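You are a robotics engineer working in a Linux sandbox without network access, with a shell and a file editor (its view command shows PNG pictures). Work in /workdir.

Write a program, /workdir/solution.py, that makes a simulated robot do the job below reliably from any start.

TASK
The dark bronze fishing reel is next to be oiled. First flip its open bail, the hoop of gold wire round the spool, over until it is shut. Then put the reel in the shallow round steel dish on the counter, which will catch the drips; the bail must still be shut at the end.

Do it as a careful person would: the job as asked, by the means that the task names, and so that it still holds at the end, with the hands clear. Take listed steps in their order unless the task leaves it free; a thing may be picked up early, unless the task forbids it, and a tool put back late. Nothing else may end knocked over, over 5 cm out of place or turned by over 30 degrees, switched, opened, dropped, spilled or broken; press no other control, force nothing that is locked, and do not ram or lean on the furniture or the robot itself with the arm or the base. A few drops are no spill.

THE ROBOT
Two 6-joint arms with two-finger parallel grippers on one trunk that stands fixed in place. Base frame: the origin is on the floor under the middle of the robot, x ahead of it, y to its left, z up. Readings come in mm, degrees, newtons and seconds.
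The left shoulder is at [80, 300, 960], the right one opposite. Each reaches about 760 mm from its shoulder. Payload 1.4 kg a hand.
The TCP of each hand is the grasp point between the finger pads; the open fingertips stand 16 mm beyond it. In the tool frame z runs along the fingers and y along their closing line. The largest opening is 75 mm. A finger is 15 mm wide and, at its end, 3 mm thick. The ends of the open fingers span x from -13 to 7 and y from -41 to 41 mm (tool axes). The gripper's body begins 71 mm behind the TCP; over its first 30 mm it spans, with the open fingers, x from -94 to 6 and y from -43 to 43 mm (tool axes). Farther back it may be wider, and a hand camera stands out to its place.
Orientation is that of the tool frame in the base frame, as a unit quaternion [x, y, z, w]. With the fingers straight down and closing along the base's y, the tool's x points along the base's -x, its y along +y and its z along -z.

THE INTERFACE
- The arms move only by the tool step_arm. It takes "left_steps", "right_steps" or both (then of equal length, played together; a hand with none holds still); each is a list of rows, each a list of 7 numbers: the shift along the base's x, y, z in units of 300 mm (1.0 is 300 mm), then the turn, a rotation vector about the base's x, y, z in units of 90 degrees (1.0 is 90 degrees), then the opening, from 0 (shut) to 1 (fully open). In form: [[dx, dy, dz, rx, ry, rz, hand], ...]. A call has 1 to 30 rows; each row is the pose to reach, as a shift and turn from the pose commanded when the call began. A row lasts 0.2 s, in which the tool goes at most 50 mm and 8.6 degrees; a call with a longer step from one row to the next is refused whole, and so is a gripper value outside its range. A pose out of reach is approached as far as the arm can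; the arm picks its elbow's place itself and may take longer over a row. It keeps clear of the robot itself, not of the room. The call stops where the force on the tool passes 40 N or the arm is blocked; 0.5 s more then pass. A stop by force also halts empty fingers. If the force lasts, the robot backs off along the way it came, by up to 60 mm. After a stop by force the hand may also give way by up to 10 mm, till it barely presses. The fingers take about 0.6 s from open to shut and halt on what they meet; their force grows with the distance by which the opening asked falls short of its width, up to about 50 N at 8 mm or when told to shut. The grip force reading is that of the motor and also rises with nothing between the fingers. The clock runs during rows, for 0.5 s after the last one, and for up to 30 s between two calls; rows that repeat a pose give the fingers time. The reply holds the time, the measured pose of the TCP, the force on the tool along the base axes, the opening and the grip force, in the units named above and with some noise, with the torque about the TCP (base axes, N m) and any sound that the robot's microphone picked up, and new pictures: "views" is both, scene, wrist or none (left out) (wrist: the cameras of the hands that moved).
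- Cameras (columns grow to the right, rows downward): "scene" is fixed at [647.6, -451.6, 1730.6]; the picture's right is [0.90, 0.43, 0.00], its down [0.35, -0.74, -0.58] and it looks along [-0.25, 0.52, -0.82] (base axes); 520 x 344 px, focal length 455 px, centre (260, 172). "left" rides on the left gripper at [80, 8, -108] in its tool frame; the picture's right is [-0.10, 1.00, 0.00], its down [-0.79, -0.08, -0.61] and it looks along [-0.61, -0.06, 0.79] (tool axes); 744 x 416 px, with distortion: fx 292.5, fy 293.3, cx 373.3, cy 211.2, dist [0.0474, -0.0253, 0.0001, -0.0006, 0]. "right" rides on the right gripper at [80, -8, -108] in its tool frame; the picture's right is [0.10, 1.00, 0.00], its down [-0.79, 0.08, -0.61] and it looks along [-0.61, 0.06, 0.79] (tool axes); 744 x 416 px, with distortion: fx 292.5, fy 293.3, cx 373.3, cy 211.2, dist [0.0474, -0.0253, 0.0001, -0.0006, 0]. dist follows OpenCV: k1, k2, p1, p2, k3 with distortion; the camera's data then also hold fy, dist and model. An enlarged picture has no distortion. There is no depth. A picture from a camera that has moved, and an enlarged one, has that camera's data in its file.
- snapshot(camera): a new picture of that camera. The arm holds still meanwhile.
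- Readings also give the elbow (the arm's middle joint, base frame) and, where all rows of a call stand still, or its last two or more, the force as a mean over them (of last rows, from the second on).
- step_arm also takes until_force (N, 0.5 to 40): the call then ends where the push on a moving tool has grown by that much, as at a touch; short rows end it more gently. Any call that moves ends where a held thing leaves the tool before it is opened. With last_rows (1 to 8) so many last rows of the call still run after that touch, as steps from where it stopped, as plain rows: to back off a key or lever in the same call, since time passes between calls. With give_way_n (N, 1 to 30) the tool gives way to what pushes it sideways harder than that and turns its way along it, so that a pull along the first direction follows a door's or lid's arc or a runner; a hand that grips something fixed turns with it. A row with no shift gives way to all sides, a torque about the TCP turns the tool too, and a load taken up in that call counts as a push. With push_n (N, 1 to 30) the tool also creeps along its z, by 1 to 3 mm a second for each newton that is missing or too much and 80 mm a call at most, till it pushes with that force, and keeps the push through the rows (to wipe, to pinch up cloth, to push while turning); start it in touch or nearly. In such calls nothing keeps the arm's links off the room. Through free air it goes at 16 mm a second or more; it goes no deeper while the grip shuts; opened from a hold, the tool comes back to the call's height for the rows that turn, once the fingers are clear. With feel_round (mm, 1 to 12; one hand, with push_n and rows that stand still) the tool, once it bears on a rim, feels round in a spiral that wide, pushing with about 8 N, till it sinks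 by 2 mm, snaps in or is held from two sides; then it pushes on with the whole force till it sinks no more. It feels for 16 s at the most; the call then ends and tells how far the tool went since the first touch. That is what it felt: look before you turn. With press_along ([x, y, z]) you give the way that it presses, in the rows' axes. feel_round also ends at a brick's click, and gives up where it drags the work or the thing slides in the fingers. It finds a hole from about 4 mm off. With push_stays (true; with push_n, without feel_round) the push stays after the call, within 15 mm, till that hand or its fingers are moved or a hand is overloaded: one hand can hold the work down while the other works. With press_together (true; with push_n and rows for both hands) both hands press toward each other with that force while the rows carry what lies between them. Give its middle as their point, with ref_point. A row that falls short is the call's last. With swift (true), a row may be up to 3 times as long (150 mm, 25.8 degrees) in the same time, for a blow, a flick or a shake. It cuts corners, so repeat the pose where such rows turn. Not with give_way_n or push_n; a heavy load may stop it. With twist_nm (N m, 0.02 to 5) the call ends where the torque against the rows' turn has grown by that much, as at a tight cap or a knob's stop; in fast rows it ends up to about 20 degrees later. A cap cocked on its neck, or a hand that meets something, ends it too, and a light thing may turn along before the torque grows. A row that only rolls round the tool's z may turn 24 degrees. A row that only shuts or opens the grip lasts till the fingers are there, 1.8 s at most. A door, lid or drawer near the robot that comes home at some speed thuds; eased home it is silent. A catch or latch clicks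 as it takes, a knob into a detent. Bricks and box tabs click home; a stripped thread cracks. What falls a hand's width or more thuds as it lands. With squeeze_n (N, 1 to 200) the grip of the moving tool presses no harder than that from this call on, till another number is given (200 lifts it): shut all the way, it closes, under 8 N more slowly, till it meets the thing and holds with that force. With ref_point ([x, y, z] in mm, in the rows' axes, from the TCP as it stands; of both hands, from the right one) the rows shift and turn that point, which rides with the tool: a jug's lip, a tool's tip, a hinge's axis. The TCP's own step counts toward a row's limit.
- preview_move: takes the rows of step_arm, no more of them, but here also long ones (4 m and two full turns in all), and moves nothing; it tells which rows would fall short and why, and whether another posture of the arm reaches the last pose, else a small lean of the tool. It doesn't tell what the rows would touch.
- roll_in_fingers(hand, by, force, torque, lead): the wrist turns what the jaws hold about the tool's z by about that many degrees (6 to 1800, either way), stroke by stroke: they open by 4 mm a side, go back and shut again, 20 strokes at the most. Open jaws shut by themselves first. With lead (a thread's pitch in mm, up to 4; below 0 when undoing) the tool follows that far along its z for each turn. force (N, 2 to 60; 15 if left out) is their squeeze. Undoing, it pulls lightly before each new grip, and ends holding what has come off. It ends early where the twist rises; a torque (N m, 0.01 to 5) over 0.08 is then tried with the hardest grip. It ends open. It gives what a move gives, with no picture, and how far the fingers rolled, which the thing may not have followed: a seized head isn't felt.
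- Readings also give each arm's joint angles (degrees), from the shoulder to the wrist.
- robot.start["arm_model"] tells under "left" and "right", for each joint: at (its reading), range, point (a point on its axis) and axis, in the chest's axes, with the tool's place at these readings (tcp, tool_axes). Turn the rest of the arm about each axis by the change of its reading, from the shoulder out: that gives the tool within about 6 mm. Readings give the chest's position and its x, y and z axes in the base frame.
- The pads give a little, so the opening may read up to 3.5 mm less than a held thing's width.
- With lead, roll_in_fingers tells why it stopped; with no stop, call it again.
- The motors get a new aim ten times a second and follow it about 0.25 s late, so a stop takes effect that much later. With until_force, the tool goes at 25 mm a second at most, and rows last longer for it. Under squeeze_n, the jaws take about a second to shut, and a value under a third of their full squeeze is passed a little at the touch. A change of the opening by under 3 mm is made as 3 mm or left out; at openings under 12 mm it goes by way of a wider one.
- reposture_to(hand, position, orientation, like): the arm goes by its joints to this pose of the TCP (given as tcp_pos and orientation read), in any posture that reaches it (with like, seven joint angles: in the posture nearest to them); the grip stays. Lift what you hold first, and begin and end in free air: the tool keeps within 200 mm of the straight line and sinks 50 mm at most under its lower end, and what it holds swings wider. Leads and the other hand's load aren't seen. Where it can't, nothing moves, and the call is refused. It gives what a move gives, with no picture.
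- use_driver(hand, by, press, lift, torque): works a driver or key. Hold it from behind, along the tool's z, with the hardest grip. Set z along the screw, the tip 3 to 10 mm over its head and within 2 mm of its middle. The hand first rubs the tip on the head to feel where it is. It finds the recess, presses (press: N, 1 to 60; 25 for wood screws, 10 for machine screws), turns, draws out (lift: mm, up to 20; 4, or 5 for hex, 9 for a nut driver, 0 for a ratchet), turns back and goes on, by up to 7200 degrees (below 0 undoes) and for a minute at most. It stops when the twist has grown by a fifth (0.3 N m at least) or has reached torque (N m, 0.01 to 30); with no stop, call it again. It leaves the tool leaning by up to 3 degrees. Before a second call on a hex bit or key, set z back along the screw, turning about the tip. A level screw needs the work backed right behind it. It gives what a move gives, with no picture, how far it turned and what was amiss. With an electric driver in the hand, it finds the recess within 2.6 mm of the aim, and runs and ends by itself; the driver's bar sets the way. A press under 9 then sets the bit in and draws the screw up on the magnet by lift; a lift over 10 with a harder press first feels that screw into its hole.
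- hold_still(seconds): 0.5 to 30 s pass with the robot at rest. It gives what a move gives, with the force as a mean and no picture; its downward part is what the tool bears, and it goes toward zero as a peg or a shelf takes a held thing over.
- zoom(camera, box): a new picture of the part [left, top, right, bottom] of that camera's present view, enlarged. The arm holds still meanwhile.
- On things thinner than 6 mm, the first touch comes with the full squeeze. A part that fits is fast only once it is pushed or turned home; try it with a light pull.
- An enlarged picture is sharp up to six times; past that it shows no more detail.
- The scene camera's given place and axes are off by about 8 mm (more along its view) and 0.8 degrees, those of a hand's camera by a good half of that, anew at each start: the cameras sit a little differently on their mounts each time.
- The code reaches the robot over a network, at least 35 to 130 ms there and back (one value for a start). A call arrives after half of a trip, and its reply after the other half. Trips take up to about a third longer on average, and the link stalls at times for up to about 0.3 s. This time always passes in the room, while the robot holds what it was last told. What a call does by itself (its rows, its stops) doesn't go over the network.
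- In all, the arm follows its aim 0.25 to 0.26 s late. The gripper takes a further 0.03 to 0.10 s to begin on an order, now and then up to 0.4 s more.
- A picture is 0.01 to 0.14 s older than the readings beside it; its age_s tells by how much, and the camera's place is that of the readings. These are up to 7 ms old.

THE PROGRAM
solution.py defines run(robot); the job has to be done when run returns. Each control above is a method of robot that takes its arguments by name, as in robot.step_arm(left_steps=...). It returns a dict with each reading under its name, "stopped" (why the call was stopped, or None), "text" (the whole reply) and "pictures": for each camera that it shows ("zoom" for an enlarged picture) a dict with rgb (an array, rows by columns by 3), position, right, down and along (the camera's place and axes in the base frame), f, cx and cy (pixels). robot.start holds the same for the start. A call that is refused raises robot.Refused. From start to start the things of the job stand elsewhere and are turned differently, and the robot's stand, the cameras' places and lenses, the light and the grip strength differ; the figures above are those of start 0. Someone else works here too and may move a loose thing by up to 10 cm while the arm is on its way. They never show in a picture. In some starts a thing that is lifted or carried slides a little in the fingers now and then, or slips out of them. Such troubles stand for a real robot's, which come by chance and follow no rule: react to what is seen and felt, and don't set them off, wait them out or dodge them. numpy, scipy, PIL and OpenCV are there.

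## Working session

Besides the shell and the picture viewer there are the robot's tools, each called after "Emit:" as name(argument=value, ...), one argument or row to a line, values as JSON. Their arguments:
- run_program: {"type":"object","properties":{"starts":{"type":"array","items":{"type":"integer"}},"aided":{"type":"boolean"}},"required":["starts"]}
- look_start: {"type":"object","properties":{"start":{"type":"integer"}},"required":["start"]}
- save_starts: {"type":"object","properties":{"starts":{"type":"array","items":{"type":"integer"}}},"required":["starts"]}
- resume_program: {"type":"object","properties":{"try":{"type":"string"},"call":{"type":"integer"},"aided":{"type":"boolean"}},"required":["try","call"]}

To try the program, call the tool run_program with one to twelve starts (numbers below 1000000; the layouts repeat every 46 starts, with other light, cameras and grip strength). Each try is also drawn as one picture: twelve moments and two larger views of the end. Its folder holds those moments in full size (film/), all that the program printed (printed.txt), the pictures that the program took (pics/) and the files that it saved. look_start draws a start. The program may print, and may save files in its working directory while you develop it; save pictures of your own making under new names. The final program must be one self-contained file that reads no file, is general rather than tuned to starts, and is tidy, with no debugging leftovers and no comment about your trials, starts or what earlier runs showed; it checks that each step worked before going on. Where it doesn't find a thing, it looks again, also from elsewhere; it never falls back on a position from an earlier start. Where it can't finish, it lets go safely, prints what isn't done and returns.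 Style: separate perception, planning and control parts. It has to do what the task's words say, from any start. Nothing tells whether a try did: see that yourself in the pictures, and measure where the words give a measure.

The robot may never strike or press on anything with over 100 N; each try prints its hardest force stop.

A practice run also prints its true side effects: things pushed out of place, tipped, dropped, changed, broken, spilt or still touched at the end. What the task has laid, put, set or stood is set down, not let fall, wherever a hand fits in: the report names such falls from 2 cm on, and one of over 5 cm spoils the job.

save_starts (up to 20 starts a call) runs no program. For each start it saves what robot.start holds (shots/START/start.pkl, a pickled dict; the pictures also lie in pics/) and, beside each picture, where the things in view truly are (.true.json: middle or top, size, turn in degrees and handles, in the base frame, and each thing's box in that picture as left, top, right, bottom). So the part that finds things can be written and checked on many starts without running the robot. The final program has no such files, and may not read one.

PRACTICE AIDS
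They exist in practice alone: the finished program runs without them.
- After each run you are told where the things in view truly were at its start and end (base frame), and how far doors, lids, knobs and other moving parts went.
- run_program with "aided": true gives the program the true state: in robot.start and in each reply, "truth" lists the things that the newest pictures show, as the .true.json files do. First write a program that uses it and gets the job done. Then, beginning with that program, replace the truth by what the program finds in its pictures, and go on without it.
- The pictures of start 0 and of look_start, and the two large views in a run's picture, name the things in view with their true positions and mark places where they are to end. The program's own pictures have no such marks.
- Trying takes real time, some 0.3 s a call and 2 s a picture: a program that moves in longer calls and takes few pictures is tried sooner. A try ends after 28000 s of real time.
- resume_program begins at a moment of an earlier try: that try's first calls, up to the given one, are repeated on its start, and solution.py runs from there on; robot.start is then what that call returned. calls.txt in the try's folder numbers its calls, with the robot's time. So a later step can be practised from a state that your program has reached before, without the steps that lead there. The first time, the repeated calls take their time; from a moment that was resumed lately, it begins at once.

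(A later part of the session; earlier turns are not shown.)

Emit:
run_program(
  starts=[391,393,394,395,396,397,398,399,400,401,402,403],
)

```text
start 391: the program ran to its end; ended at 250 s after 112 calls; force stops 0; side effects: none; picture: runs/045_start391/film.png
truly, at the start (base frame, mm): bronze reel bail middle [812.0, 107.0, 987.0], turned to 118.0 degrees (shut 0.0, open 118.0); bronze reel middle [742.0, 126.0, 949.0], turned -150.0 degrees; parts dish middle [538.0, -22.0, 911.0], turned -125.0 degrees; bronze reel rotor middle [771.0, 100.0, 960.0], turned to -1.1 degrees (shut 0.0, open 360.0); bronze reel crank middle [792.0, 111.0, 917.0], turned to -0.2 degrees (shut 0.0, open 360.0); bronze reel spool middle [783.0, 112.0, 980.0], turned -150.0 degrees; bronze reel drag knob middle [796.0, 126.0, 1002.0], turned -150.0 degrees
truly, at the end (base frame, mm): bronze reel bail middle [567.0, -20.0, 1004.0], turned to -0.0 degrees (shut 0.0, open 118.0); bronze reel middle [515.0, -8.0, 951.0], turned -128.0 degrees; parts dish middle [538.0, -22.0, 911.0], turned -125.0 degrees
truly, parts that move: bronze reel bail turns from 0 (shut) to 118 (open) degrees: 118 at the start, -0 to 118 on the way, -0 at the end; bronze reel rotor turns from 0 (shut) to 360 (open) degrees: -1.1 at the start, -4.1 to -0.8 on the way, -1.6 at the end; bronze reel crank turns from 0 (shut) to 360 (open) degrees: -0.2 at the start, -0.8 to -0.2 on the way, -0.3 at the end; bronze reel grip turns from 0 (shut) to 360 (open) degrees: 3.7 at the start, 3.7 to 14.9 on the way, 12.2 at the end; small silver reel rotor turns from 0 (shut) to 360 (open) degrees: -0 at the start, -0 to -0 on the way, -0 at the end; small silver reel bail turns from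 0 (shut) to 118 (open) degrees: -0 at the start, -0 to -0 on the way, -0 at the end; small silver reel crank turns from 0 (shut) to 360 (open) degrees: -0 at the start, -0 to -0 on the way, -0 at the end; small silver reel grip turns from 0 (shut) to 360 (open) degrees: 0 at the start, 0 to 0 on the way, 0 at the end
Done: the bail is shut and the reel lies in the dish.

start 393: the program ran to its end; ended at 172 s after 71 calls; force stops 0; side effects: none; picture: runs/045_start393/film.png
truly, at the start (base frame, mm): bronze reel bail middle [682.0, 167.0, 986.0], turned to 118.0 degrees (shut 0.0, open 118.0); bronze reel middle [610.0, 175.0, 949.0], turned -143.0 degrees; parts dish middle [593.0, -136.0, 911.0], turned -37.0 degrees; bronze reel rotor middle [642.0, 154.0, 960.0], turned to -2.8 degrees (shut 0.0, open 360.0); bronze reel crank middle [661.0, 167.0, 917.0], turned to -0.5 degrees (shut 0.0, open 360.0); bronze reel spool middle [652.0, 167.0, 980.0], turned -143.0 degrees; bronze reel drag knob middle [663.0, 182.0, 1002.0], turned -143.0 degrees; bronze reel grip middle [705.0, 200.0, 917.0], turned to 1.9 degrees (shut 0.0, open 360.0)
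truly, at the end (base frame, mm): bronze reel bail middle [620.0, -134.0, 1003.0], turned to -0.0 degrees (shut 0.0, open 118.0); bronze reel middle [567.0, -120.0, 951.0], turned -130.0 degrees; parts dish middle [593.0, -136.0, 911.0], turned -37.0 degrees
truly, parts that move: bronze reel bail turns from 0 (shut) to 118 (open) degrees: 118 at the start, -0 to 118 on the way, -0 at the end; bronze reel rotor turns from 0 (shut) to 360 (open) degrees: -2.8 at the start, -4.2 to -2.8 on the way, -3.5 at the end; bronze reel crank turns from 0 (shut) to 360 (open) degrees: -0.5 at the start, -0.8 to -0.5 on the way, -0.7 at the end; bronze reel grip turns from 0 (shut) to 360 (open) degrees: 1.9 at the start, 1.9 to 9.1 on the way, 5.7 at the end; small silver reel rotor turns from 0 (shut) to 360 (open) degrees: -0 at the start, -0 to -0 on the way, -0 at the end; bronze reel anti-reverse switch turns from -22 (shut) to 22 (open) degrees: -22 at the start, -22 to -22 on the way, -22 at the end; small silver reel bail turns from 0 (shut) to 118 (open) degrees: -0 at the start, -0 to -0 on the way, -0 at the end; small silver reel crank turns from 0 (shut) to 360 (open) degrees: -0 at the start, -0 to -0 on the way, -0 at the end
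Done: the bail is shut and the reel lies in the dish.

start 394: the program ran to its end; ended at 262 s after 110 calls; force stops 0; side effects: none; picture: runs/045_start394/film.png
truly, at the start (base frame, mm): bronze reel bail middle [644.0, 117.0, 986.0], turned to 118.0 degrees (shut 0.0, open 118.0); bronze reel middle [632.0, 189.0, 949.0], turned 143.0 degrees; parts dish middle [530.0, -162.0, 911.0], turned -114.0 degrees; bronze reel anti-reverse switch middle [592.0, 138.0, 944.0], turned to -22.0 degrees (shut -22.0, open 22.0); bronze reel rotor middle [621.0, 152.0, 960.0], turned to -2.8 degrees (shut 0.0, open 360.0); bronze reel spool middle [636.0, 146.0, 980.0], turned 143.0 degrees; bronze reel drag knob middle [653.0, 139.0, 1002.0], turned 143.0 degrees; bronze reel crank middle [638.0, 137.0, 917.0], turned to -0.5 degrees (shut 0.0, open 360.0); bronze reel grip middle [683.0, 104.0, 917.0], turned to 1.9 degrees (shut 0.0, open 360.0)
truly, at the end (base frame, mm): bronze reel bail middle [504.0, -175.0, 1004.0], turned to -0.0 degrees (shut 0.0, open 118.0); bronze reel middle [557.0, -167.0, 951.0], turned 74.0 degrees; parts dish middle [530.0, -162.0, 911.0], turned -114.0 degrees; bronze reel drag knob middle [522.0, -209.0, 1003.0], turned 74.0 degrees; bronze reel spool middle [520.0, -189.0, 982.0], turned 74.0 degrees; bronze reel grip middle [498.0, -245.0, 917.0], turned to 21.4 degrees (shut 0.0, open 360.0); bronze reel rotor middle [519.0, -172.0, 963.0], turned to -1.1 degrees (shut 0.0, open 360.0); bronze reel anti-reverse switch middle [494.0, -150.0, 950.0], turned to -22.0 degrees (shut -22.0, open 22.0); bronze reel crank middle [510.0, -192.0, 920.0], turned to -0.2 degrees (shut 0.0, open 360.0)
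truly, parts that move: bronze reel bail turns from 0 (shut) to 118 (open) degrees: 118 at the start, -0 to 118 on the way, -0 at the end; bronze reel anti-reverse switch turns from -22 (shut) to 22 (open) degrees: -22 at the start, -22 to -22 on the way, -22 at the end; bronze reel rotor turns from 0 (shut) to 360 (open) degrees: -2.8 at the start, -3.7 to -1.1 on the way, -1.1 at the end; bronze reel crank turns from 0 (shut) to 360 (open) degrees: -0.5 at the start, -0.7 to -0.2 on the way, -0.2 at the end; bronze reel grip turns from 0 (shut) to 360 (open) degrees: 1.9 at the start, -2.6 to 21.4 on the way, 21.4 at the end; medium silver reel rotor turns from 0 (shut) to 360 (open) degrees: -0 at the start, -0 to -0 on the way, -0 at the end; small silver reel bail turns from 0 (shut) to 118 (open) degrees: -0 at the start, -0 to -0 on the way, -0 at the end; small silver reel rotor turns from 0 (shut) to 360 (open) degrees: -0 at the start, -0 to -0 on the way, -0 at the end
Done: the bail is shut and the reel lies in the dish.

start 395: the program ran to its end; ended at 322 s after 152 calls; force stops 0; side effects: none; picture: runs/045_start395/film.png
truly, at the start (base frame, mm): bronze reel bail middle [696.0, 130.0, 987.0], turned to 118.0 degrees (shut 0.0, open 118.0); bronze reel middle [709.0, 202.0, 949.0], turned 124.0 degrees; parts dish middle [676.0, -205.0, 911.0], turned -126.0 degrees; bronze reel rotor middle [686.0, 170.0, 960.0], turned to -1.7 degrees (shut 0.0, open 360.0); bronze reel crank middle [698.0, 151.0, 917.0], turned to -0.3 degrees (shut 0.0, open 360.0); bronze reel spool middle [698.0, 160.0, 980.0], turned 124.0 degrees; bronze reel drag knob middle [713.0, 148.0, 1002.0], turned 124.0 degrees; bronze reel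 grip middle [729.0, 106.0, 917.0], turned to 1.9 degrees (shut 0.0, open 360.0)
truly, at the end (base frame, mm): bronze reel bail middle [651.0, -184.0, 1004.0], turned to -0.0 degrees (shut 0.0, open 118.0); bronze reel middle [680.0, -226.0, 951.0], turned 11.0 degrees; parts dish middle [675.0, -205.0, 911.0], turned -126.0 degrees; bronze reel drag knob middle [628.0, -214.0, 1004.0], turned 11.0 degrees
truly, parts that move: bronze reel bail turns from 0 (shut) to 118 (open) degrees: 118 at the start, -0 to 118 on the way, -0 at the end; bronze reel rotor turns from 0 (shut) to 360 (open) degrees: -1.7 at the start, -3.1 to 6.2 on the way, 2.9 at the end; bronze reel crank turns from 0 (shut) to 360 (open) degrees: -0.3 at the start, -0.6 to 1.2 on the way, 0.6 at the end; bronze reel grip turns from 0 (shut) to 360 (open) degrees: 1.9 at the start, 0.7 to 27.2 on the way, 27.2 at the end; small silver reel rotor turns from 0 (shut) to 360 (open) degrees: -0 at the start, -0 to -0 on the way, -0 at the end; small silver reel bail turns from 0 (shut) to 118 (open) degrees: -0 at the start, -0 to -0 on the way, -0 at the end; bronze reel anti-reverse switch turns from -22 (shut) to 22 (open) degrees: -22 at the start, -22 to -22 on the way, -22 at the end; small silver reel crank turns from 0 (shut) to 360 (open) degrees: -0 at the start, -0 to -0 on the way, -0 at the end
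Done: the bail is shut and the reel lies in the dish.

start 396: the program ran to its end; ended at 175 s after 72 calls; force stops 0; side effects: none; picture: runs/045_start396/film.png
truly, at the start (base frame, mm): bronze reel bail middle [418.0, 10.0, 987.0], turned to 118.0 degrees (shut 0.0, open 118.0); bronze reel middle [489.0, -6.0, 949.0], turned 32.0 degrees; parts dish middle [506.0, -229.0, 911.0], turned -18.0 degrees; bronze reel anti-reverse switch middle [456.0, 51.0, 944.0], turned to -22.0 degrees (shut -22.0, open 22.0); bronze reel rotor middle [459.0, 19.0, 960.0], turned to -1.7 degrees (shut 0.0, open 360.0); bronze reel spool middle [448.0, 7.0, 980.0], turned 32.0 degrees; bronze reel drag knob middle [435.0, -7.0, 1002.0], turned 32.0 degrees; bronze reel crank middle [438.0, 8.0, 917.0], turned to -0.3 degrees (shut 0.0, open 360.0); bronze reel grip middle [392.0, -21.0, 917.0], turned to 1.9 degrees (shut 0.0, open 360.0)
truly, at the end (base frame, mm): bronze reel bail middle [475.0, -221.0, 1003.0], turned to -0.0 degrees (shut 0.0, open 118.0); bronze reel middle [520.0, -252.0, 951.0], turned 30.0 degrees; parts dish middle [506.0, -229.0, 911.0], turned -18.0 degrees; bronze reel drag knob middle [466.0, -258.0, 1003.0], turned 30.0 degrees; bronze reel spool middle [479.0, -242.0, 982.0], turned 30.0 degrees; bronze reel grip middle [424.0, -267.0, 917.0], turned to 3.3 degrees (shut 0.0, open 360.0); bronze reel rotor middle [489.0, -228.0, 963.0], turned to -3.5 degrees (shut 0.0, open 360.0); bronze reel crank middle [469.0, -237.0, 920.0], turned to -0.7 degrees (shut 0.0, open 360.0); bronze reel anti-reverse switch middle [486.0, -195.0, 950.0], turned to -22.0 degrees (shut -22.0, open 22.0)
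truly, parts that move: bronze reel bail turns from 0 (shut) to 118 (open) degrees: 118 at the start, -0 to 118 on the way, -0 at the end; bronze reel anti-reverse switch turns from -22 (shut) to 22 (open) degrees: -22 at the start, -22 to -22 on the way, -22 at the end; bronze reel rotor turns from 0 (shut) to 360 (open) degrees: -1.7 at the start, -3.7 to -1.7 on the way, -3.5 at the end; bronze reel crank turns from 0 (shut) to 360 (open) degrees: -0.3 at the start, -0.7 to -0.3 on the way, -0.7 at the end; bronze reel grip turns from 0 (shut) to 360 (open) degrees: 1.9 at the start, 1.9 to 3.4 on the way, 3.3 at the end; large silver reel bail turns from 0 (shut) to 118 (open) degrees: -0 at the start, -0 to -0 on the way, -0 at the end; large silver reel rotor turns from 0 (shut) to 360 (open) degrees: 0 at the start, 0 to 0 on the way, 0 at the end; medium silver reel rotor turns from 0 (shut) to 360 (open) degrees: -0 at the start, -0 to -0 on the way, -0 at the end
Done: the bail is shut and the reel lies in the dish.

start 397: the program ran to its end; ended at 200 s after 83 calls; force stops 0; side effects: none; picture: runs/045_start397/film.png
truly, at the start (base frame, mm): bronze reel bail middle [613.0, 206.0, 987.0], turned to 118.0 degrees (shut 0.0, open 118.0); bronze reel middle [544.0, 183.0, 949.0], turned -116.0 degrees; parts dish middle [407.0, -186.0, 911.0], turned -116.0 degrees; bronze reel drag knob middle [589.0, 212.0, 1002.0], turned -116.0 degrees; bronze reel spool middle [586.0, 194.0, 980.0], turned -116.0 degrees; bronze reel rotor middle [583.0, 178.0, 960.0], turned to -0.7 degrees (shut 0.0, open 360.0); bronze reel crank middle [595.0, 198.0, 917.0], turned to -0.1 degrees (shut 0.0, open 360.0); bronze reel grip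 middle [619.0, 247.0, 917.0], turned to 3.7 degrees (shut 0.0, open 360.0); bronze reel anti-reverse switch middle [602.0, 152.0, 944.0], turned to -22.0 degrees (shut -22.0, open 22.0)
truly, at the end (base frame, mm): bronze reel bail middle [436.0, -178.0, 1003.0], turned to -0.0 degrees (shut 0.0, open 118.0); bronze reel middle [381.0, -175.0, 951.0], turned -119.0 degrees; parts dish middle [407.0, -186.0, 911.0], turned -116.0 degrees; bronze reel spool middle [422.0, -162.0, 982.0], turned -119.0 degrees; bronze reel rotor middle [420.0, -179.0, 963.0], turned to -3.2 degrees (shut 0.0, open 360.0); bronze reel drag knob middle [425.0, -142.0, 1003.0], turned -119.0 degrees; bronze reel crank middle [433.0, -161.0, 920.0], turned to -0.6 degrees (shut 0.0, open 360.0); bronze reel grip middle [457.0, -112.0, 917.0], turned to 6.1 degrees (shut 0.0, open 360.0)
truly, parts that move: bronze reel bail turns from 0 (shut) to 118 (open) degrees: 118 at the start, -0 to 118 on the way, -0 at the end; bronze reel rotor turns from 0 (shut) to 360 (open) degrees: -0.7 at the start, -3.8 to -0.7 on the way, -3.2 at the end; bronze reel crank turns from 0 (shut) to 360 (open) degrees: -0.1 at the start, -0.7 to -0.1 on the way, -0.6 at the end; bronze reel grip turns from 0 (shut) to 360 (open) degrees: 3.7 at the start, 3.7 to 6.1 on the way, 6.1 at the end; bronze reel anti-reverse switch turns from -22 (shut) to 22 (open) degrees: -22 at the start, -22 to -22 on the way, -22 at the end; small silver reel rotor turns from 0 (shut) to 360 (open) degrees: -0 at the start, -0 to -0 on the way, -0 at the end; small silver reel crank turns from 0 (shut) to 360 (open) degrees: -0 at the start, -0 to -0 on the way, -0 at the end; small silver reel grip turns from 0 (shut) to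 360 (open) degrees: 0 at the start, 0 to 0 on the way, 0 at the end
Done: the bail is shut and the reel lies in the dish.

start 398: the program ran to its end; ended at 176 s after 73 calls; force stops 0; side effects: none; picture: runs/045_start398/film.png
truly, at the start (base frame, mm): bronze reel bail middle [513.0, 180.0, 987.0], turned to 118.0 degrees (shut 0.0, open 118.0); bronze reel middle [561.0, 125.0, 949.0], turned -4.0 degrees; parts dish middle [535.0, -68.0, 911.0], turned -173.0 degrees; bronze reel grip middle [473.0, 169.0, 917.0], turned to 1.9 degrees (shut 0.0, open 360.0); bronze reel crank middle [528.0, 166.0, 917.0], turned to -0.3 degrees (shut 0.0, open 360.0); bronze reel spool middle [535.0, 159.0, 980.0], turned -4.0 degrees; bronze reel rotor middle [551.0, 163.0, 960.0], turned to -1.7 degrees (shut 0.0, open 360.0); bronze reel drag knob middle [517.0, 155.0, 1002.0], turned -4.0 degrees
truly, at the end (base frame, mm): bronze reel bail middle [517.0, -40.0, 1003.0], turned to -0.0 degrees (shut 0.0, open 118.0); bronze reel middle [532.0, -93.0, 951.0], turned -9.0 degrees; parts dish middle [535.0, -68.0, 911.0], turned -173.0 degrees
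truly, parts that move: bronze reel bail turns from 0 (shut) to 118 (open) degrees: 118 at the start, -0 to 118 on the way, -0 at the end; bronze reel grip turns from 0 (shut) to 360 (open) degrees: 1.9 at the start, 1.9 to 1.9 on the way, 1.9 at the end; bronze reel crank turns from 0 (shut) to 360 (open) degrees: -0.3 at the start, -0.7 to -0.3 on the way, -0.7 at the end; bronze reel rotor turns from 0 (shut) to 360 (open) degrees: -1.7 at the start, -3.6 to -1.7 on the way, -3.5 at the end; small silver reel rotor turns from 0 (shut) to 360 (open) degrees: -0 at the start, -0 to -0 on the way, -0 at the end; large silver reel bail turns from 0 (shut) to 118 (open) degrees: -0 at the start, -0 to -0 on the way, -0 at the end; bronze reel anti-reverse switch turns from -22 (shut) to 22 (open) degrees: -22 at the start, -22 to -22 on the way, -22 at the end
Done: the bail is shut and the reel lies in the dish.

start 399: the program ran to its end; ended at 192 s after 76 calls; force stops 0; side effects: none; picture: runs/045_start399/film.png
truly, at the start (base frame, mm): bronze reel bail middle [645.0, 44.0, 987.0], turned to 118.0 degrees (shut 0.0, open 118.0); bronze reel middle [572.0, 49.0, 949.0], turned -140.0 degrees; parts dish middle [576.0, -201.0, 911.0], turned 21.0 degrees; bronze reel drag knob middle [625.0, 58.0, 1002.0], turned -140.0 degrees; bronze reel spool middle [615.0, 43.0, 980.0], turned -140.0 degrees; bronze reel rotor middle [606.0, 29.0, 960.0], turned to -1.4 degrees (shut 0.0, open 360.0); bronze reel crank middle [624.0, 43.0, 917.0], turned to -0.3 degrees (shut 0.0, open 360.0); bronze reel grip middle [666.0, 79.0, 917.0], turned to 4.0 degrees (shut 0.0, open 360.0); bronze reel anti-reverse switch middle [613.0, -2.0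, 944.0], turned to -22.0 degrees (shut -22.0, open 22.0)
truly, at the end (base frame, mm): bronze reel bail middle [596.0, -178.0, 1003.0], turned to -0.0 degrees (shut 0.0, open 118.0); bronze reel middle [551.0, -208.0, 951.0], turned -82.0 degrees; parts dish middle [576.0, -201.0, 911.0], turned 21.0 degrees; bronze reel drag knob middle [565.0, -156.0, 1003.0], turned -82.0 degrees; bronze reel spool middle [575.0, -173.0, 982.0], turned -82.0 degrees; bronze reel rotor middle [584.0, -188.0, 963.0], turned to -3.3 degrees (shut 0.0, open 360.0)
truly, parts that move: bronze reel bail turns from 0 (shut) to 118 (open) degrees: 118 at the start, -0 to 118 on the way, -0 at the end; bronze reel rotor turns from 0 (shut) to 360 (open) degrees: -1.4 at the start, -3.8 to -1.4 on the way, -3.3 at the end; bronze reel crank turns from 0 (shut) to 360 (open) degrees: -0.3 at the start, -0.7 to -0.3 on the way, -0.6 at the end; bronze reel grip turns from 0 (shut) to 360 (open) degrees: 4 at the start, 2.2 to 6.2 on the way, 4.6 at the end; bronze reel anti-reverse switch turns from -22 (shut) to 22 (open) degrees: -22 at the start, -22 to -22 on the way, -22 at the end; small silver reel crank turns from 0 (shut) to 360 (open) degrees: -0 at the start, -0 to -0 on the way, -0 at the end; medium silver reel rotor turns from 0 (shut) to 360 (open) degrees: -0 at the start, -0 to -0 on the way, -0 at the end; small silver reel rotor turns from 0 (shut) to 360 (open) degrees: -0 at the start, -0 to -0 on the way, -0 at the end
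Done: the bail is shut and the reel lies in the dish.

start 400: the program ran to its end; ended at 282 s after 116 calls; force stops 0; side effects: none; picture: runs/045_start400/film.png
truly, at the start (base frame, mm): bronze reel bail middle [592.0, 82.0, 986.0], turned to 118.0 degrees (shut 0.0, open 118.0); bronze reel middle [617.0, 150.0, 949.0], turned 114.0 degrees; parts dish middle [530.0, 30.0, 911.0], turned -100.0 degrees; bronze reel rotor middle [589.0, 123.0, 960.0], turned to -2.8 degrees (shut 0.0, open 360.0); bronze reel spool middle [599.0, 111.0, 980.0], turned 114.0 degrees; bronze reel drag knob middle [611.0, 97.0, 1002.0], turned 114.0 degrees; bronze reel grip middle [619.0, 52.0, 917.0], turned to 1.8 degrees (shut 0.0, open 360.0)
truly, at the end (base frame, mm): bronze reel bail middle [507.0, 37.0, 1006.0], turned to -0.0 degrees (shut 0.0, open 118.0); bronze reel middle [544.0, 8.0, 951.0], turned 30.0 degrees; parts dish middle [530.0, 30.0, 911.0], turned -100.0 degrees
truly, parts that move: bronze reel bail turns from 0 (shut) to 118 (open) degrees: 118 at the start, -0 to 118 on the way, -0 at the end; bronze reel rotor turns from 0 (shut) to 360 (open) degrees: -2.8 at the start, -3 to 16.3 on the way, 12.7 at the end; bronze reel grip turns from 0 (shut) to 360 (open) degrees: 1.8 at the start, 1.8 to 33.6 on the way, 33.6 at the end; bronze reel anti-reverse switch turns from -22 (shut) to 22 (open) degrees: -22 at the start, -22 to -22 on the way, -22 at the end; bronze reel crank turns from 0 (shut) to 360 (open) degrees: -0.5 at the start, -0.6 to 3.1 on the way, 2.4 at the end; small silver reel rotor turns from 0 (shut) to 360 (open) degrees: -0 at the start, -0 to -0 on the way, -0 at the end; medium silver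 reel rotor turns from 0 (shut) to 360 (open) degrees: -0 at the start, -0 to -0 on the way, -0 at the end; medium silver reel crank turns from 0 (shut) to 360 (open) degrees: -0 at the start, -0 to -0 on the way, -0 at the end
Done: the bail is shut and the reel lies in the dish.

start 401: the program ran to its end; ended at 178 s after 73 calls; force stops 0; side effects: none; picture: runs/045_start401/film.png
truly, at the start (base frame, mm): bronze reel bail middle [504.0, 52.0, 986.0], turned to 118.0 degrees (shut 0.0, open 118.0); bronze reel middle [568.0, 86.0, 949.0], turned 73.0 degrees; parts dish middle [486.0, -120.0, 911.0], turned 33.0 degrees; bronze reel anti-reverse switch middle [506.0, 108.0, 944.0], turned to -22.0 degrees (shut -22.0, open 22.0); bronze reel rotor middle [529.0, 85.0, 960.0], turned to -2.8 degrees (shut 0.0, open 360.0); bronze reel spool middle [529.0, 69.0, 980.0], turned 73.0 degrees; bronze reel drag knob middle [528.0, 50.0, 1002.0], turned 73.0 degrees; bronze reel crank middle [521.0, 63.0, 917.0], turned to -0.5 degrees (shut 0.0, open 360.0); bronze reel grip middle [505.0, 11.0, 917.0], turned to 1.9 degrees (shut 0.0, open 360.0)
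truly, at the end (base frame, mm): bronze reel bail middle [453.0, -132.0, 1003.0], turned to -0.0 degrees (shut 0.0, open 118.0); bronze reel middle [508.0, -127.0, 951.0], turned 70.0 degrees; parts dish middle [486.0, -120.0, 911.0], turned 33.0 degrees; bronze reel drag knob middle [470.0, -166.0, 1004.0], turned 70.0 degrees; bronze reel spool middle [470.0, -146.0, 982.0], turned 70.0 degrees; bronze reel grip middle [443.0, -201.0, 917.0], turned to 3.0 degrees (shut 0.0, open 360.0); bronze reel rotor middle [469.0, -129.0, 963.0], turned to -3.5 degrees (shut 0.0, open 360.0); bronze reel crank middle [459.0, -149.0, 920.0], turned to -0.7 degrees (shut 0.0, open 360.0)
truly, parts that move: bronze reel bail turns from 0 (shut) to 118 (open) degrees: 118 at the start, -0 to 118 on the way, -0 at the end; bronze reel anti-reverse switch turns from -22 (shut) to 22 (open) degrees: -22 at the start, -22 to -22 on the way, -22 at the end; bronze reel rotor turns from 0 (shut) to 360 (open) degrees: -2.8 at the start, -3.5 to -2.8 on the way, -3.5 at the end; bronze reel crank turns from 0 (shut) to 360 (open) degrees: -0.5 at the start, -0.7 to -0.5 on the way, -0.7 at the end; bronze reel grip turns from 0 (shut) to 360 (open) degrees: 1.9 at the start, 1.9 to 3 on the way, 3 at the end; medium silver reel rotor turns from 0 (shut) to 360 (open) degrees: -0 at the start, -0 to -0 on the way, -0 at the end; large silver reel bail turns from 0 (shut) to 118 (open) degrees: -0 at the start, -0 to -0 on the way, -0 at the end; medium silver reel bail turns from 0 (shut) to 118 (open) degrees: -0 at the start, -0 to -0 on the way, -0 at the end
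Done: the bail is shut and the reel lies in the dish.

start 402: the program ran to its end; ended at 193 s after 73 calls; force stops 0; side effects: none; picture: runs/045_start402/film.png
truly, at the start (base frame, mm): bronze reel bail middle [504.0, -14.0, 987.0], turned to 118.0 degrees (shut 0.0, open 118.0); bronze reel middle [575.0, -1.0, 949.0], turned 55.0 degrees; parts dish middle [504.0, -324.0, 911.0], turned 170.0 degrees; bronze reel anti-reverse switch middle [523.0, 38.0, 944.0], turned to -22.0 degrees (shut -22.0, open 22.0); bronze reel rotor middle [537.0, 10.0, 960.0], turned to -1.7 degrees (shut 0.0, open 360.0); bronze reel spool middle [532.0, -6.0, 980.0], turned 55.0 degrees; bronze reel drag knob middle [526.0, -23.0, 1002.0], turned 55.0 degrees; bronze reel crank middle [523.0, -8.0, 917.0], turned to -0.3 degrees (shut 0.0, open 360.0); bronze reel grip middle [492.0, -53.0, 917.0], turned to 1.9 degrees (shut 0.0, open 360.0)
truly, at the end (base frame, mm): bronze reel bail middle [471.0, -325.0, 1003.0], turned to -0.0 degrees (shut 0.0, open 118.0); bronze reel middle [523.0, -337.0, 951.0], turned 51.0 degrees; parts dish middle [505.0, -324.0, 911.0], turned 170.0 degrees; bronze reel drag knob middle [475.0, -362.0, 1003.0], turned 51.0 degrees; bronze reel spool middle [481.0, -343.0, 982.0], turned 51.0 degrees; bronze reel rotor middle [486.0, -327.0, 963.0], turned to -2.9 degrees (shut 0.0, open 360.0); bronze reel grip middle [438.0, -386.0, 917.0], turned to 2.3 degrees (shut 0.0, open 360.0); bronze reel anti-reverse switch middle [471.0, -297.0, 950.0], turned to -22.0 degrees (shut -22.0, open 22.0); bronze reel crank middle [470.0, -342.0, 920.0], turned to -0.6 degrees (shut 0.0, open 360.0)
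truly, parts that move: bronze reel bail turns from 0 (shut) to 118 (open) degrees: 118 at the start, -0 to 118 on the way, -0 at the end; bronze reel anti-reverse switch turns from -22 (shut) to 22 (open) degrees: -22 at the start, -22 to -22 on the way, -22 at the end; bronze reel rotor turns from 0 (shut) to 360 (open) degrees: -1.7 at the start, -3.6 to -1.7 on the way, -2.9 at the end; bronze reel crank turns from 0 (shut) to 360 (open) degrees: -0.3 at the start, -0.7 to -0.3 on the way, -0.6 at the end; bronze reel grip turns from 0 (shut) to 360 (open) degrees: 1.9 at the start, 1.9 to 2.3 on the way, 2.3 at the end; medium silver reel rotor turns from 0 (shut) to 360 (open) degrees: -0 at the start, -0 to -0 on the way, -0 at the end; large silver reel bail turns from 0 (shut) to 118 (open) degrees: -0 at the start, -0 to -0 on the way, -0 at the end; medium silver reel crank turns from 0 (shut) to 360 (open) degrees: -0 at the start, -0 to -0 on the way, -0 at the end
Done: the bail is shut and the reel lies in the dish.

start 403: the program ran to its end; ended at 344 s after 121 calls; force stops 0; side effects: none; picture: runs/045_start403/film.png
truly, at the start (base frame, mm): bronze reel bail middle [659.0, 165.0, 986.0], turned to 118.0 degrees (shut 0.0, open 118.0); bronze reel middle [657.0, 237.0, 949.0], turned 136.0 degrees; parts dish middle [398.0, -127.0, 911.0], turned -29.0 degrees; bronze reel anti-reverse switch middle [610.0, 192.0, 944.0], turned to -22.0 degrees (shut -22.0, open 22.0); bronze reel rotor middle [641.0, 202.0, 960.0], turned to -2.8 degrees (shut 0.0, open 360.0); bronze reel spool middle [655.0, 194.0, 980.0], turned 136.0 degrees; bronze reel drag knob middle [671.0, 186.0, 1002.0], turned 136.0 degrees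; bronze reel crank middle [656.0, 185.0, 917.0], turned to -0.5 degrees (shut 0.0, open 360.0); bronze reel grip middle [696.0, 147.0, 917.0], turned to 2.4 degrees (shut 0.0, open 360.0)
truly, at the end (base frame, mm): bronze reel bail middle [376.0, -125.0, 1006.0], turned to -0.0 degrees (shut 0.0, open 118.0); bronze reel middle [413.0, -145.0, 951.0], turned 40.0 degrees; parts dish middle [397.0, -127.0, 911.0], turned -29.0 degrees; bronze reel drag knob middle [361.0, -160.0, 1004.0], turned 40.0 degrees; bronze reel spool middle [371.0, -142.0, 982.0], turned 40.0 degrees; bronze reel grip middle [317.0, -173.0, 917.0], turned to 156.4 degrees (shut 0.0, open 360.0); bronze reel rotor middle [379.0, -127.0, 963.0], turned to 22.2 degrees (shut 0.0, open 360.0); bronze reel crank middle [359.0, -138.0, 920.0], turned to 4.3 degrees (shut 0.0, open 360.0); bronze reel anti-reverse switch middle [370.0, -95.0, 950.0], turned to -22.0 degrees (shut -22.0, open 22.0)
truly, parts that move: bronze reel bail turns from 0 (shut) to 118 (open) degrees: 118 at the start, -0 to 118 on the way, -0 at the end; bronze reel anti-reverse switch turns from -22 (shut) to 22 (open) degrees: -22 at the start, -22 to -22 on the way, -22 at the end; bronze reel rotor turns from 0 (shut) to 360 (open) degrees: -2.8 at the start, -3.4 to 25.6 on the way, 22.2 at the end; bronze reel crank turns from 0 (shut) to 360 (open) degrees: -0.5 at the start, -0.6 to 4.9 on the way, 4.3 at the end; bronze reel grip turns from 0 (shut) to 360 (open) degrees: 2.4 at the start, 2.4 to 346.1 on the way, 156.4 at the end; small silver reel rotor turns from 0 (shut) to 360 (open) degrees: -0 at the start, -0 to -0 on the way, -0 at the end; small silver reel bail turns from 0 (shut) to 118 (open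) degrees: -0 at the start, -0 to -0 on the way, -0 at the end; medium silver reel bail turns from 0 (shut) to 118 (open) degrees: -0 at the start, -0 to -0 on the way, -0 at the end
Done: the bail is shut and the reel lies in the dish.
```

View /workdir/runs/045_start403/film.png

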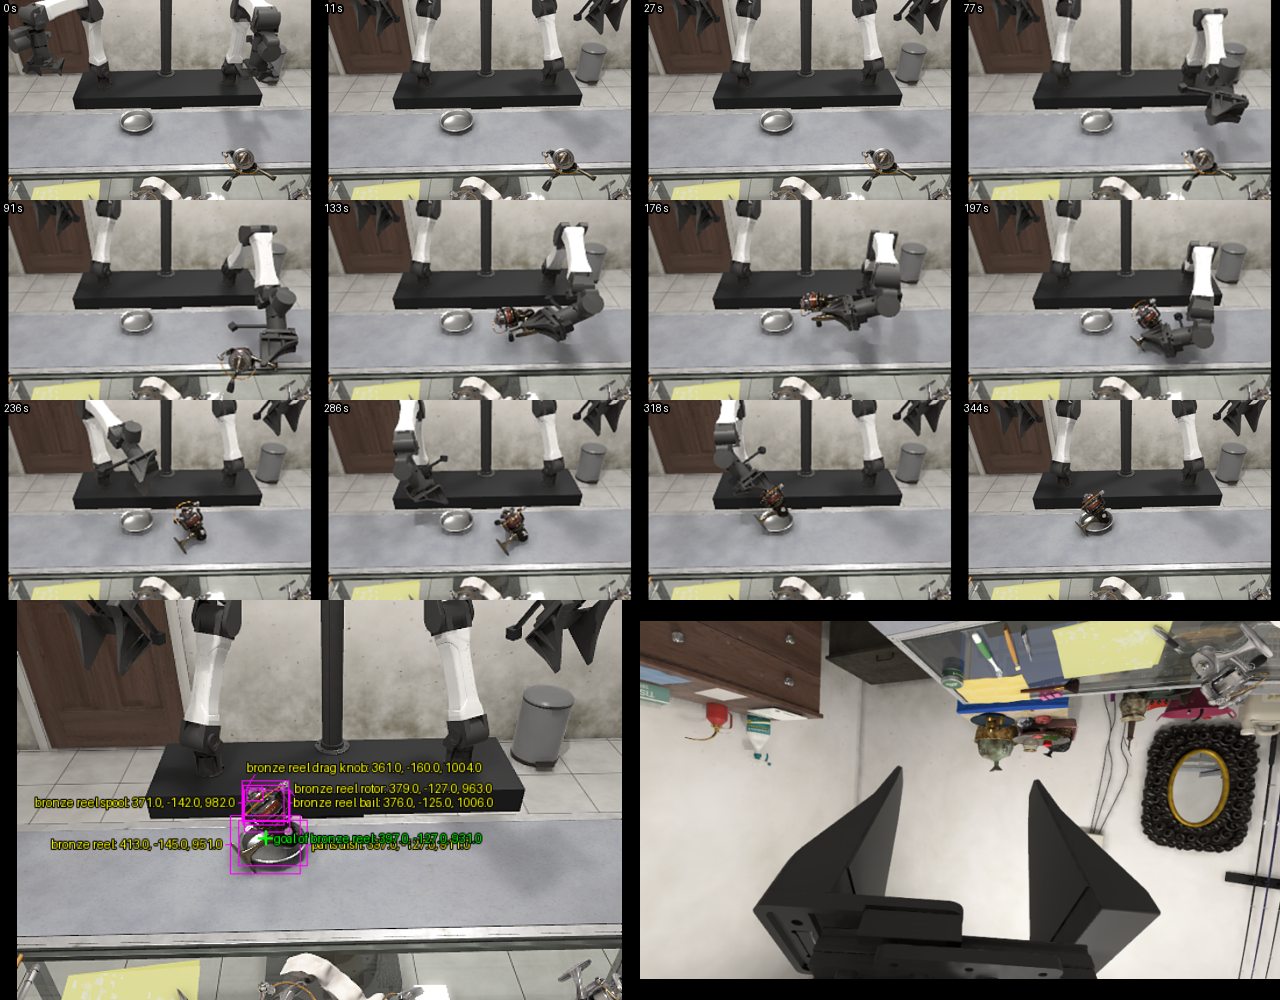

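View /workdir/runs/045_start395/film.png

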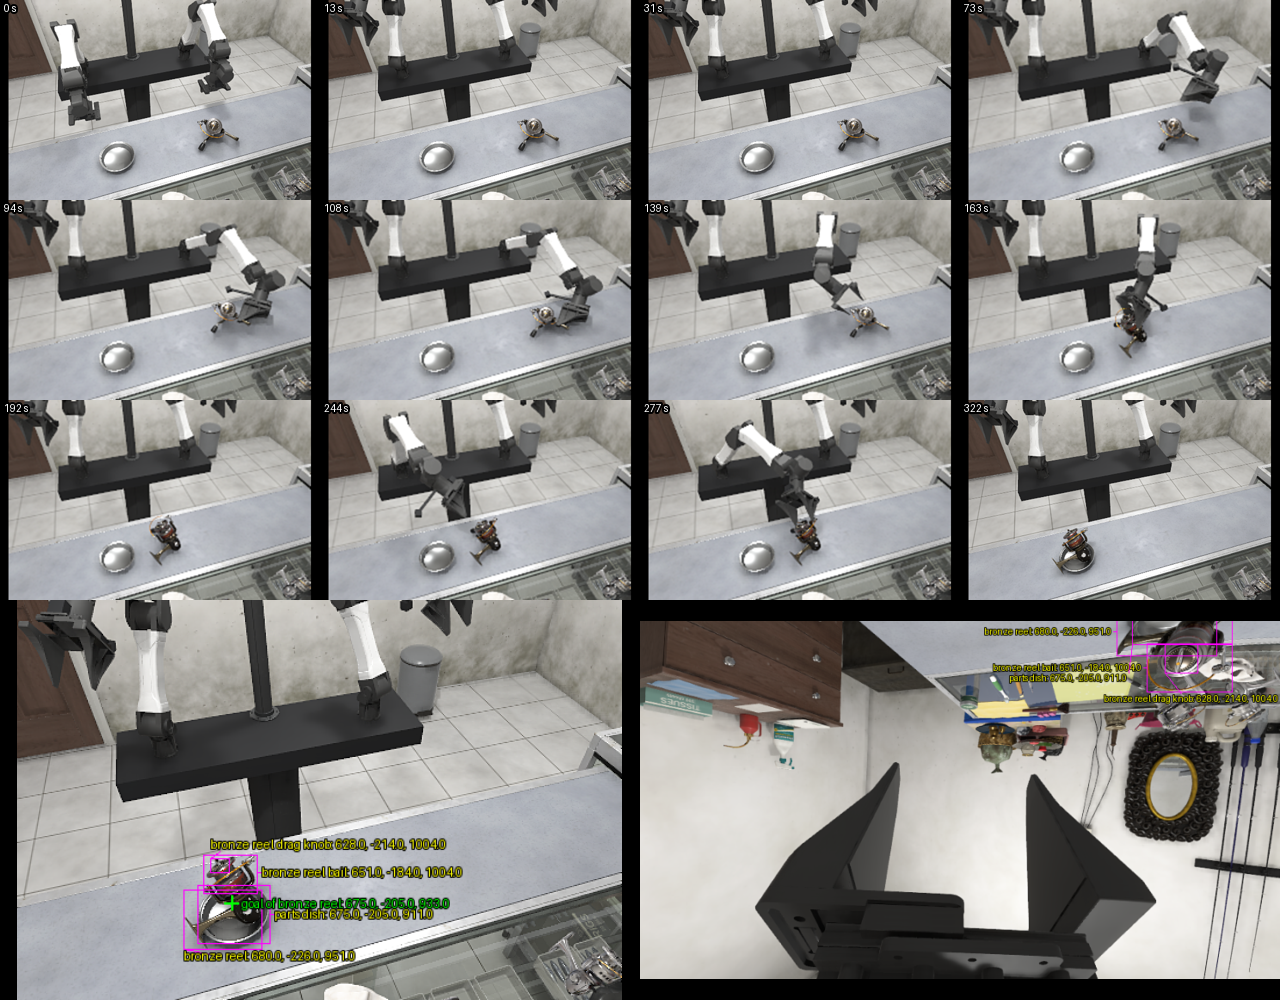

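```bash
cd /workdir && for s in 403 395; do echo "== $s"; cat runs/045_start$s/printed.txt; done; cat runs/045_start403/calls.txt | cut -c1-150 | head -130
```

```text
== 403
Done: the bail is shut and the reel lies in the dish.
== 395
Done: the bail is shut and the reel lies in the dish.
1 0.9 s step_arm
2 3.8 s step_arm
3 5.0 s hold_still
4 5.8 s step_arm
5 9.6 s step_arm
6 10.8 s hold_still
7 10.9 s snapshot
8 25.4 s zoom
9 26.9 s snapshot
10 28.6 s zoom
11 29.3 s snapshot
12 64.5 s step_arm
13 65.6 s hold_still
14 65.7 s snapshot
15 66.3 s zoom
16 77.0 s step_arm
17 80.7 s step_arm
18 81.8 s hold_still
19 81.9 s zoom
20 85.1 s step_arm
21 86.5 s step_arm
22 87.7 s step_arm
23 88.7 s step_arm
24 90.0 s step_arm
25 91.1 s hold_still
26 91.2 s zoom
27 91.8 s snapshot
28 97.4 s zoom
29 133.0 s step_arm
30 134.2 s hold_still
31 135.3 s hold_still
32 135.4 s zoom
33 136.1 s snapshot
34 143.3 s zoom
35 175.7 s step_arm
36 176.9 s hold_still
37 178.0 s hold_still
38 178.1 s snapshot
39 185.9 s step_arm
40 187.3 s step_arm
41 188.1 s step_arm
42 189.0 s step_arm
43 189.8 s step_arm
44 190.8 s step_arm
45 191.8 s step_arm
46 195.4 s step_arm
47 196.6 s step_arm
48 197.6 s step_arm
49 198.6 s step_arm
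50 199.5 s step_arm
51 200.7 s step_arm
52 201.7 s step_arm
53 203.9 s step_arm
54 210.8 s step_arm
55 211.8 s step_arm
56 212.9 s hold_still
57 214.2 s step_arm
58 214.3 s zoom
59 215.2 s zoom
60 236.2 s step_arm
61 237.8 s step_arm
62 239.0 s hold_still
63 239.1 s snapshot
64 239.5 s zoom
65 247.2 s step_arm
66 248.3 s hold_still
67 248.4 s snapshot
68 249.0 s zoom
69 251.0 s step_arm
70 252.6 s step_arm
71 253.4 s step_arm
72 254.8 s step_arm
73 255.8 s step_arm
74 257.2 s step_arm
75 258.6 s step_arm
76 260.0 s step_arm
77 261.4 s step_arm
78 262.5 s step_arm
79 264.9 s step_arm
80 271.7 s step_arm
81 272.5 s step_arm
82 273.6 s hold_still
83 275.0 s step_arm
84 275.2 s zoom
85 275.8 s zoom
86 286.1 s step_arm
87 287.1 s hold_still
88 287.3 s zoom
89 291.2 s step_arm
90 292.3 s hold_still
91 292.4 s zoom
92 298.0 s step_arm
93 299.1 s hold_still
94 299.2 s zoom
95 301.2 s step_arm
96 302.6 s step_arm
97 303.4 s step_arm
98 305.2 s step_arm
99 306.0 s step_arm
100 307.2 s step_arm
101 308.3 s hold_still
102 308.4 s zoom
103 318.2 s step_arm
104 319.4 s hold_still
105 319.5 s zoom
106 321.0 s hold_still
107 321.1 s zoom
108 325.9 s step_arm
109 327.3 s step_arm
110 328.1 s step_arm
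111 328.9 s step_arm
112 330.0 s step_arm
113 331.2 s step_arm
114 332.0 s step_arm
115 333.2 s step_arm
116 334.2 s step_arm
117 336.5 s step_arm
118 341.1 s step_arm
119 342.2 s hold_still
120 342.4 s zoom
121 343.8 s zoom
```

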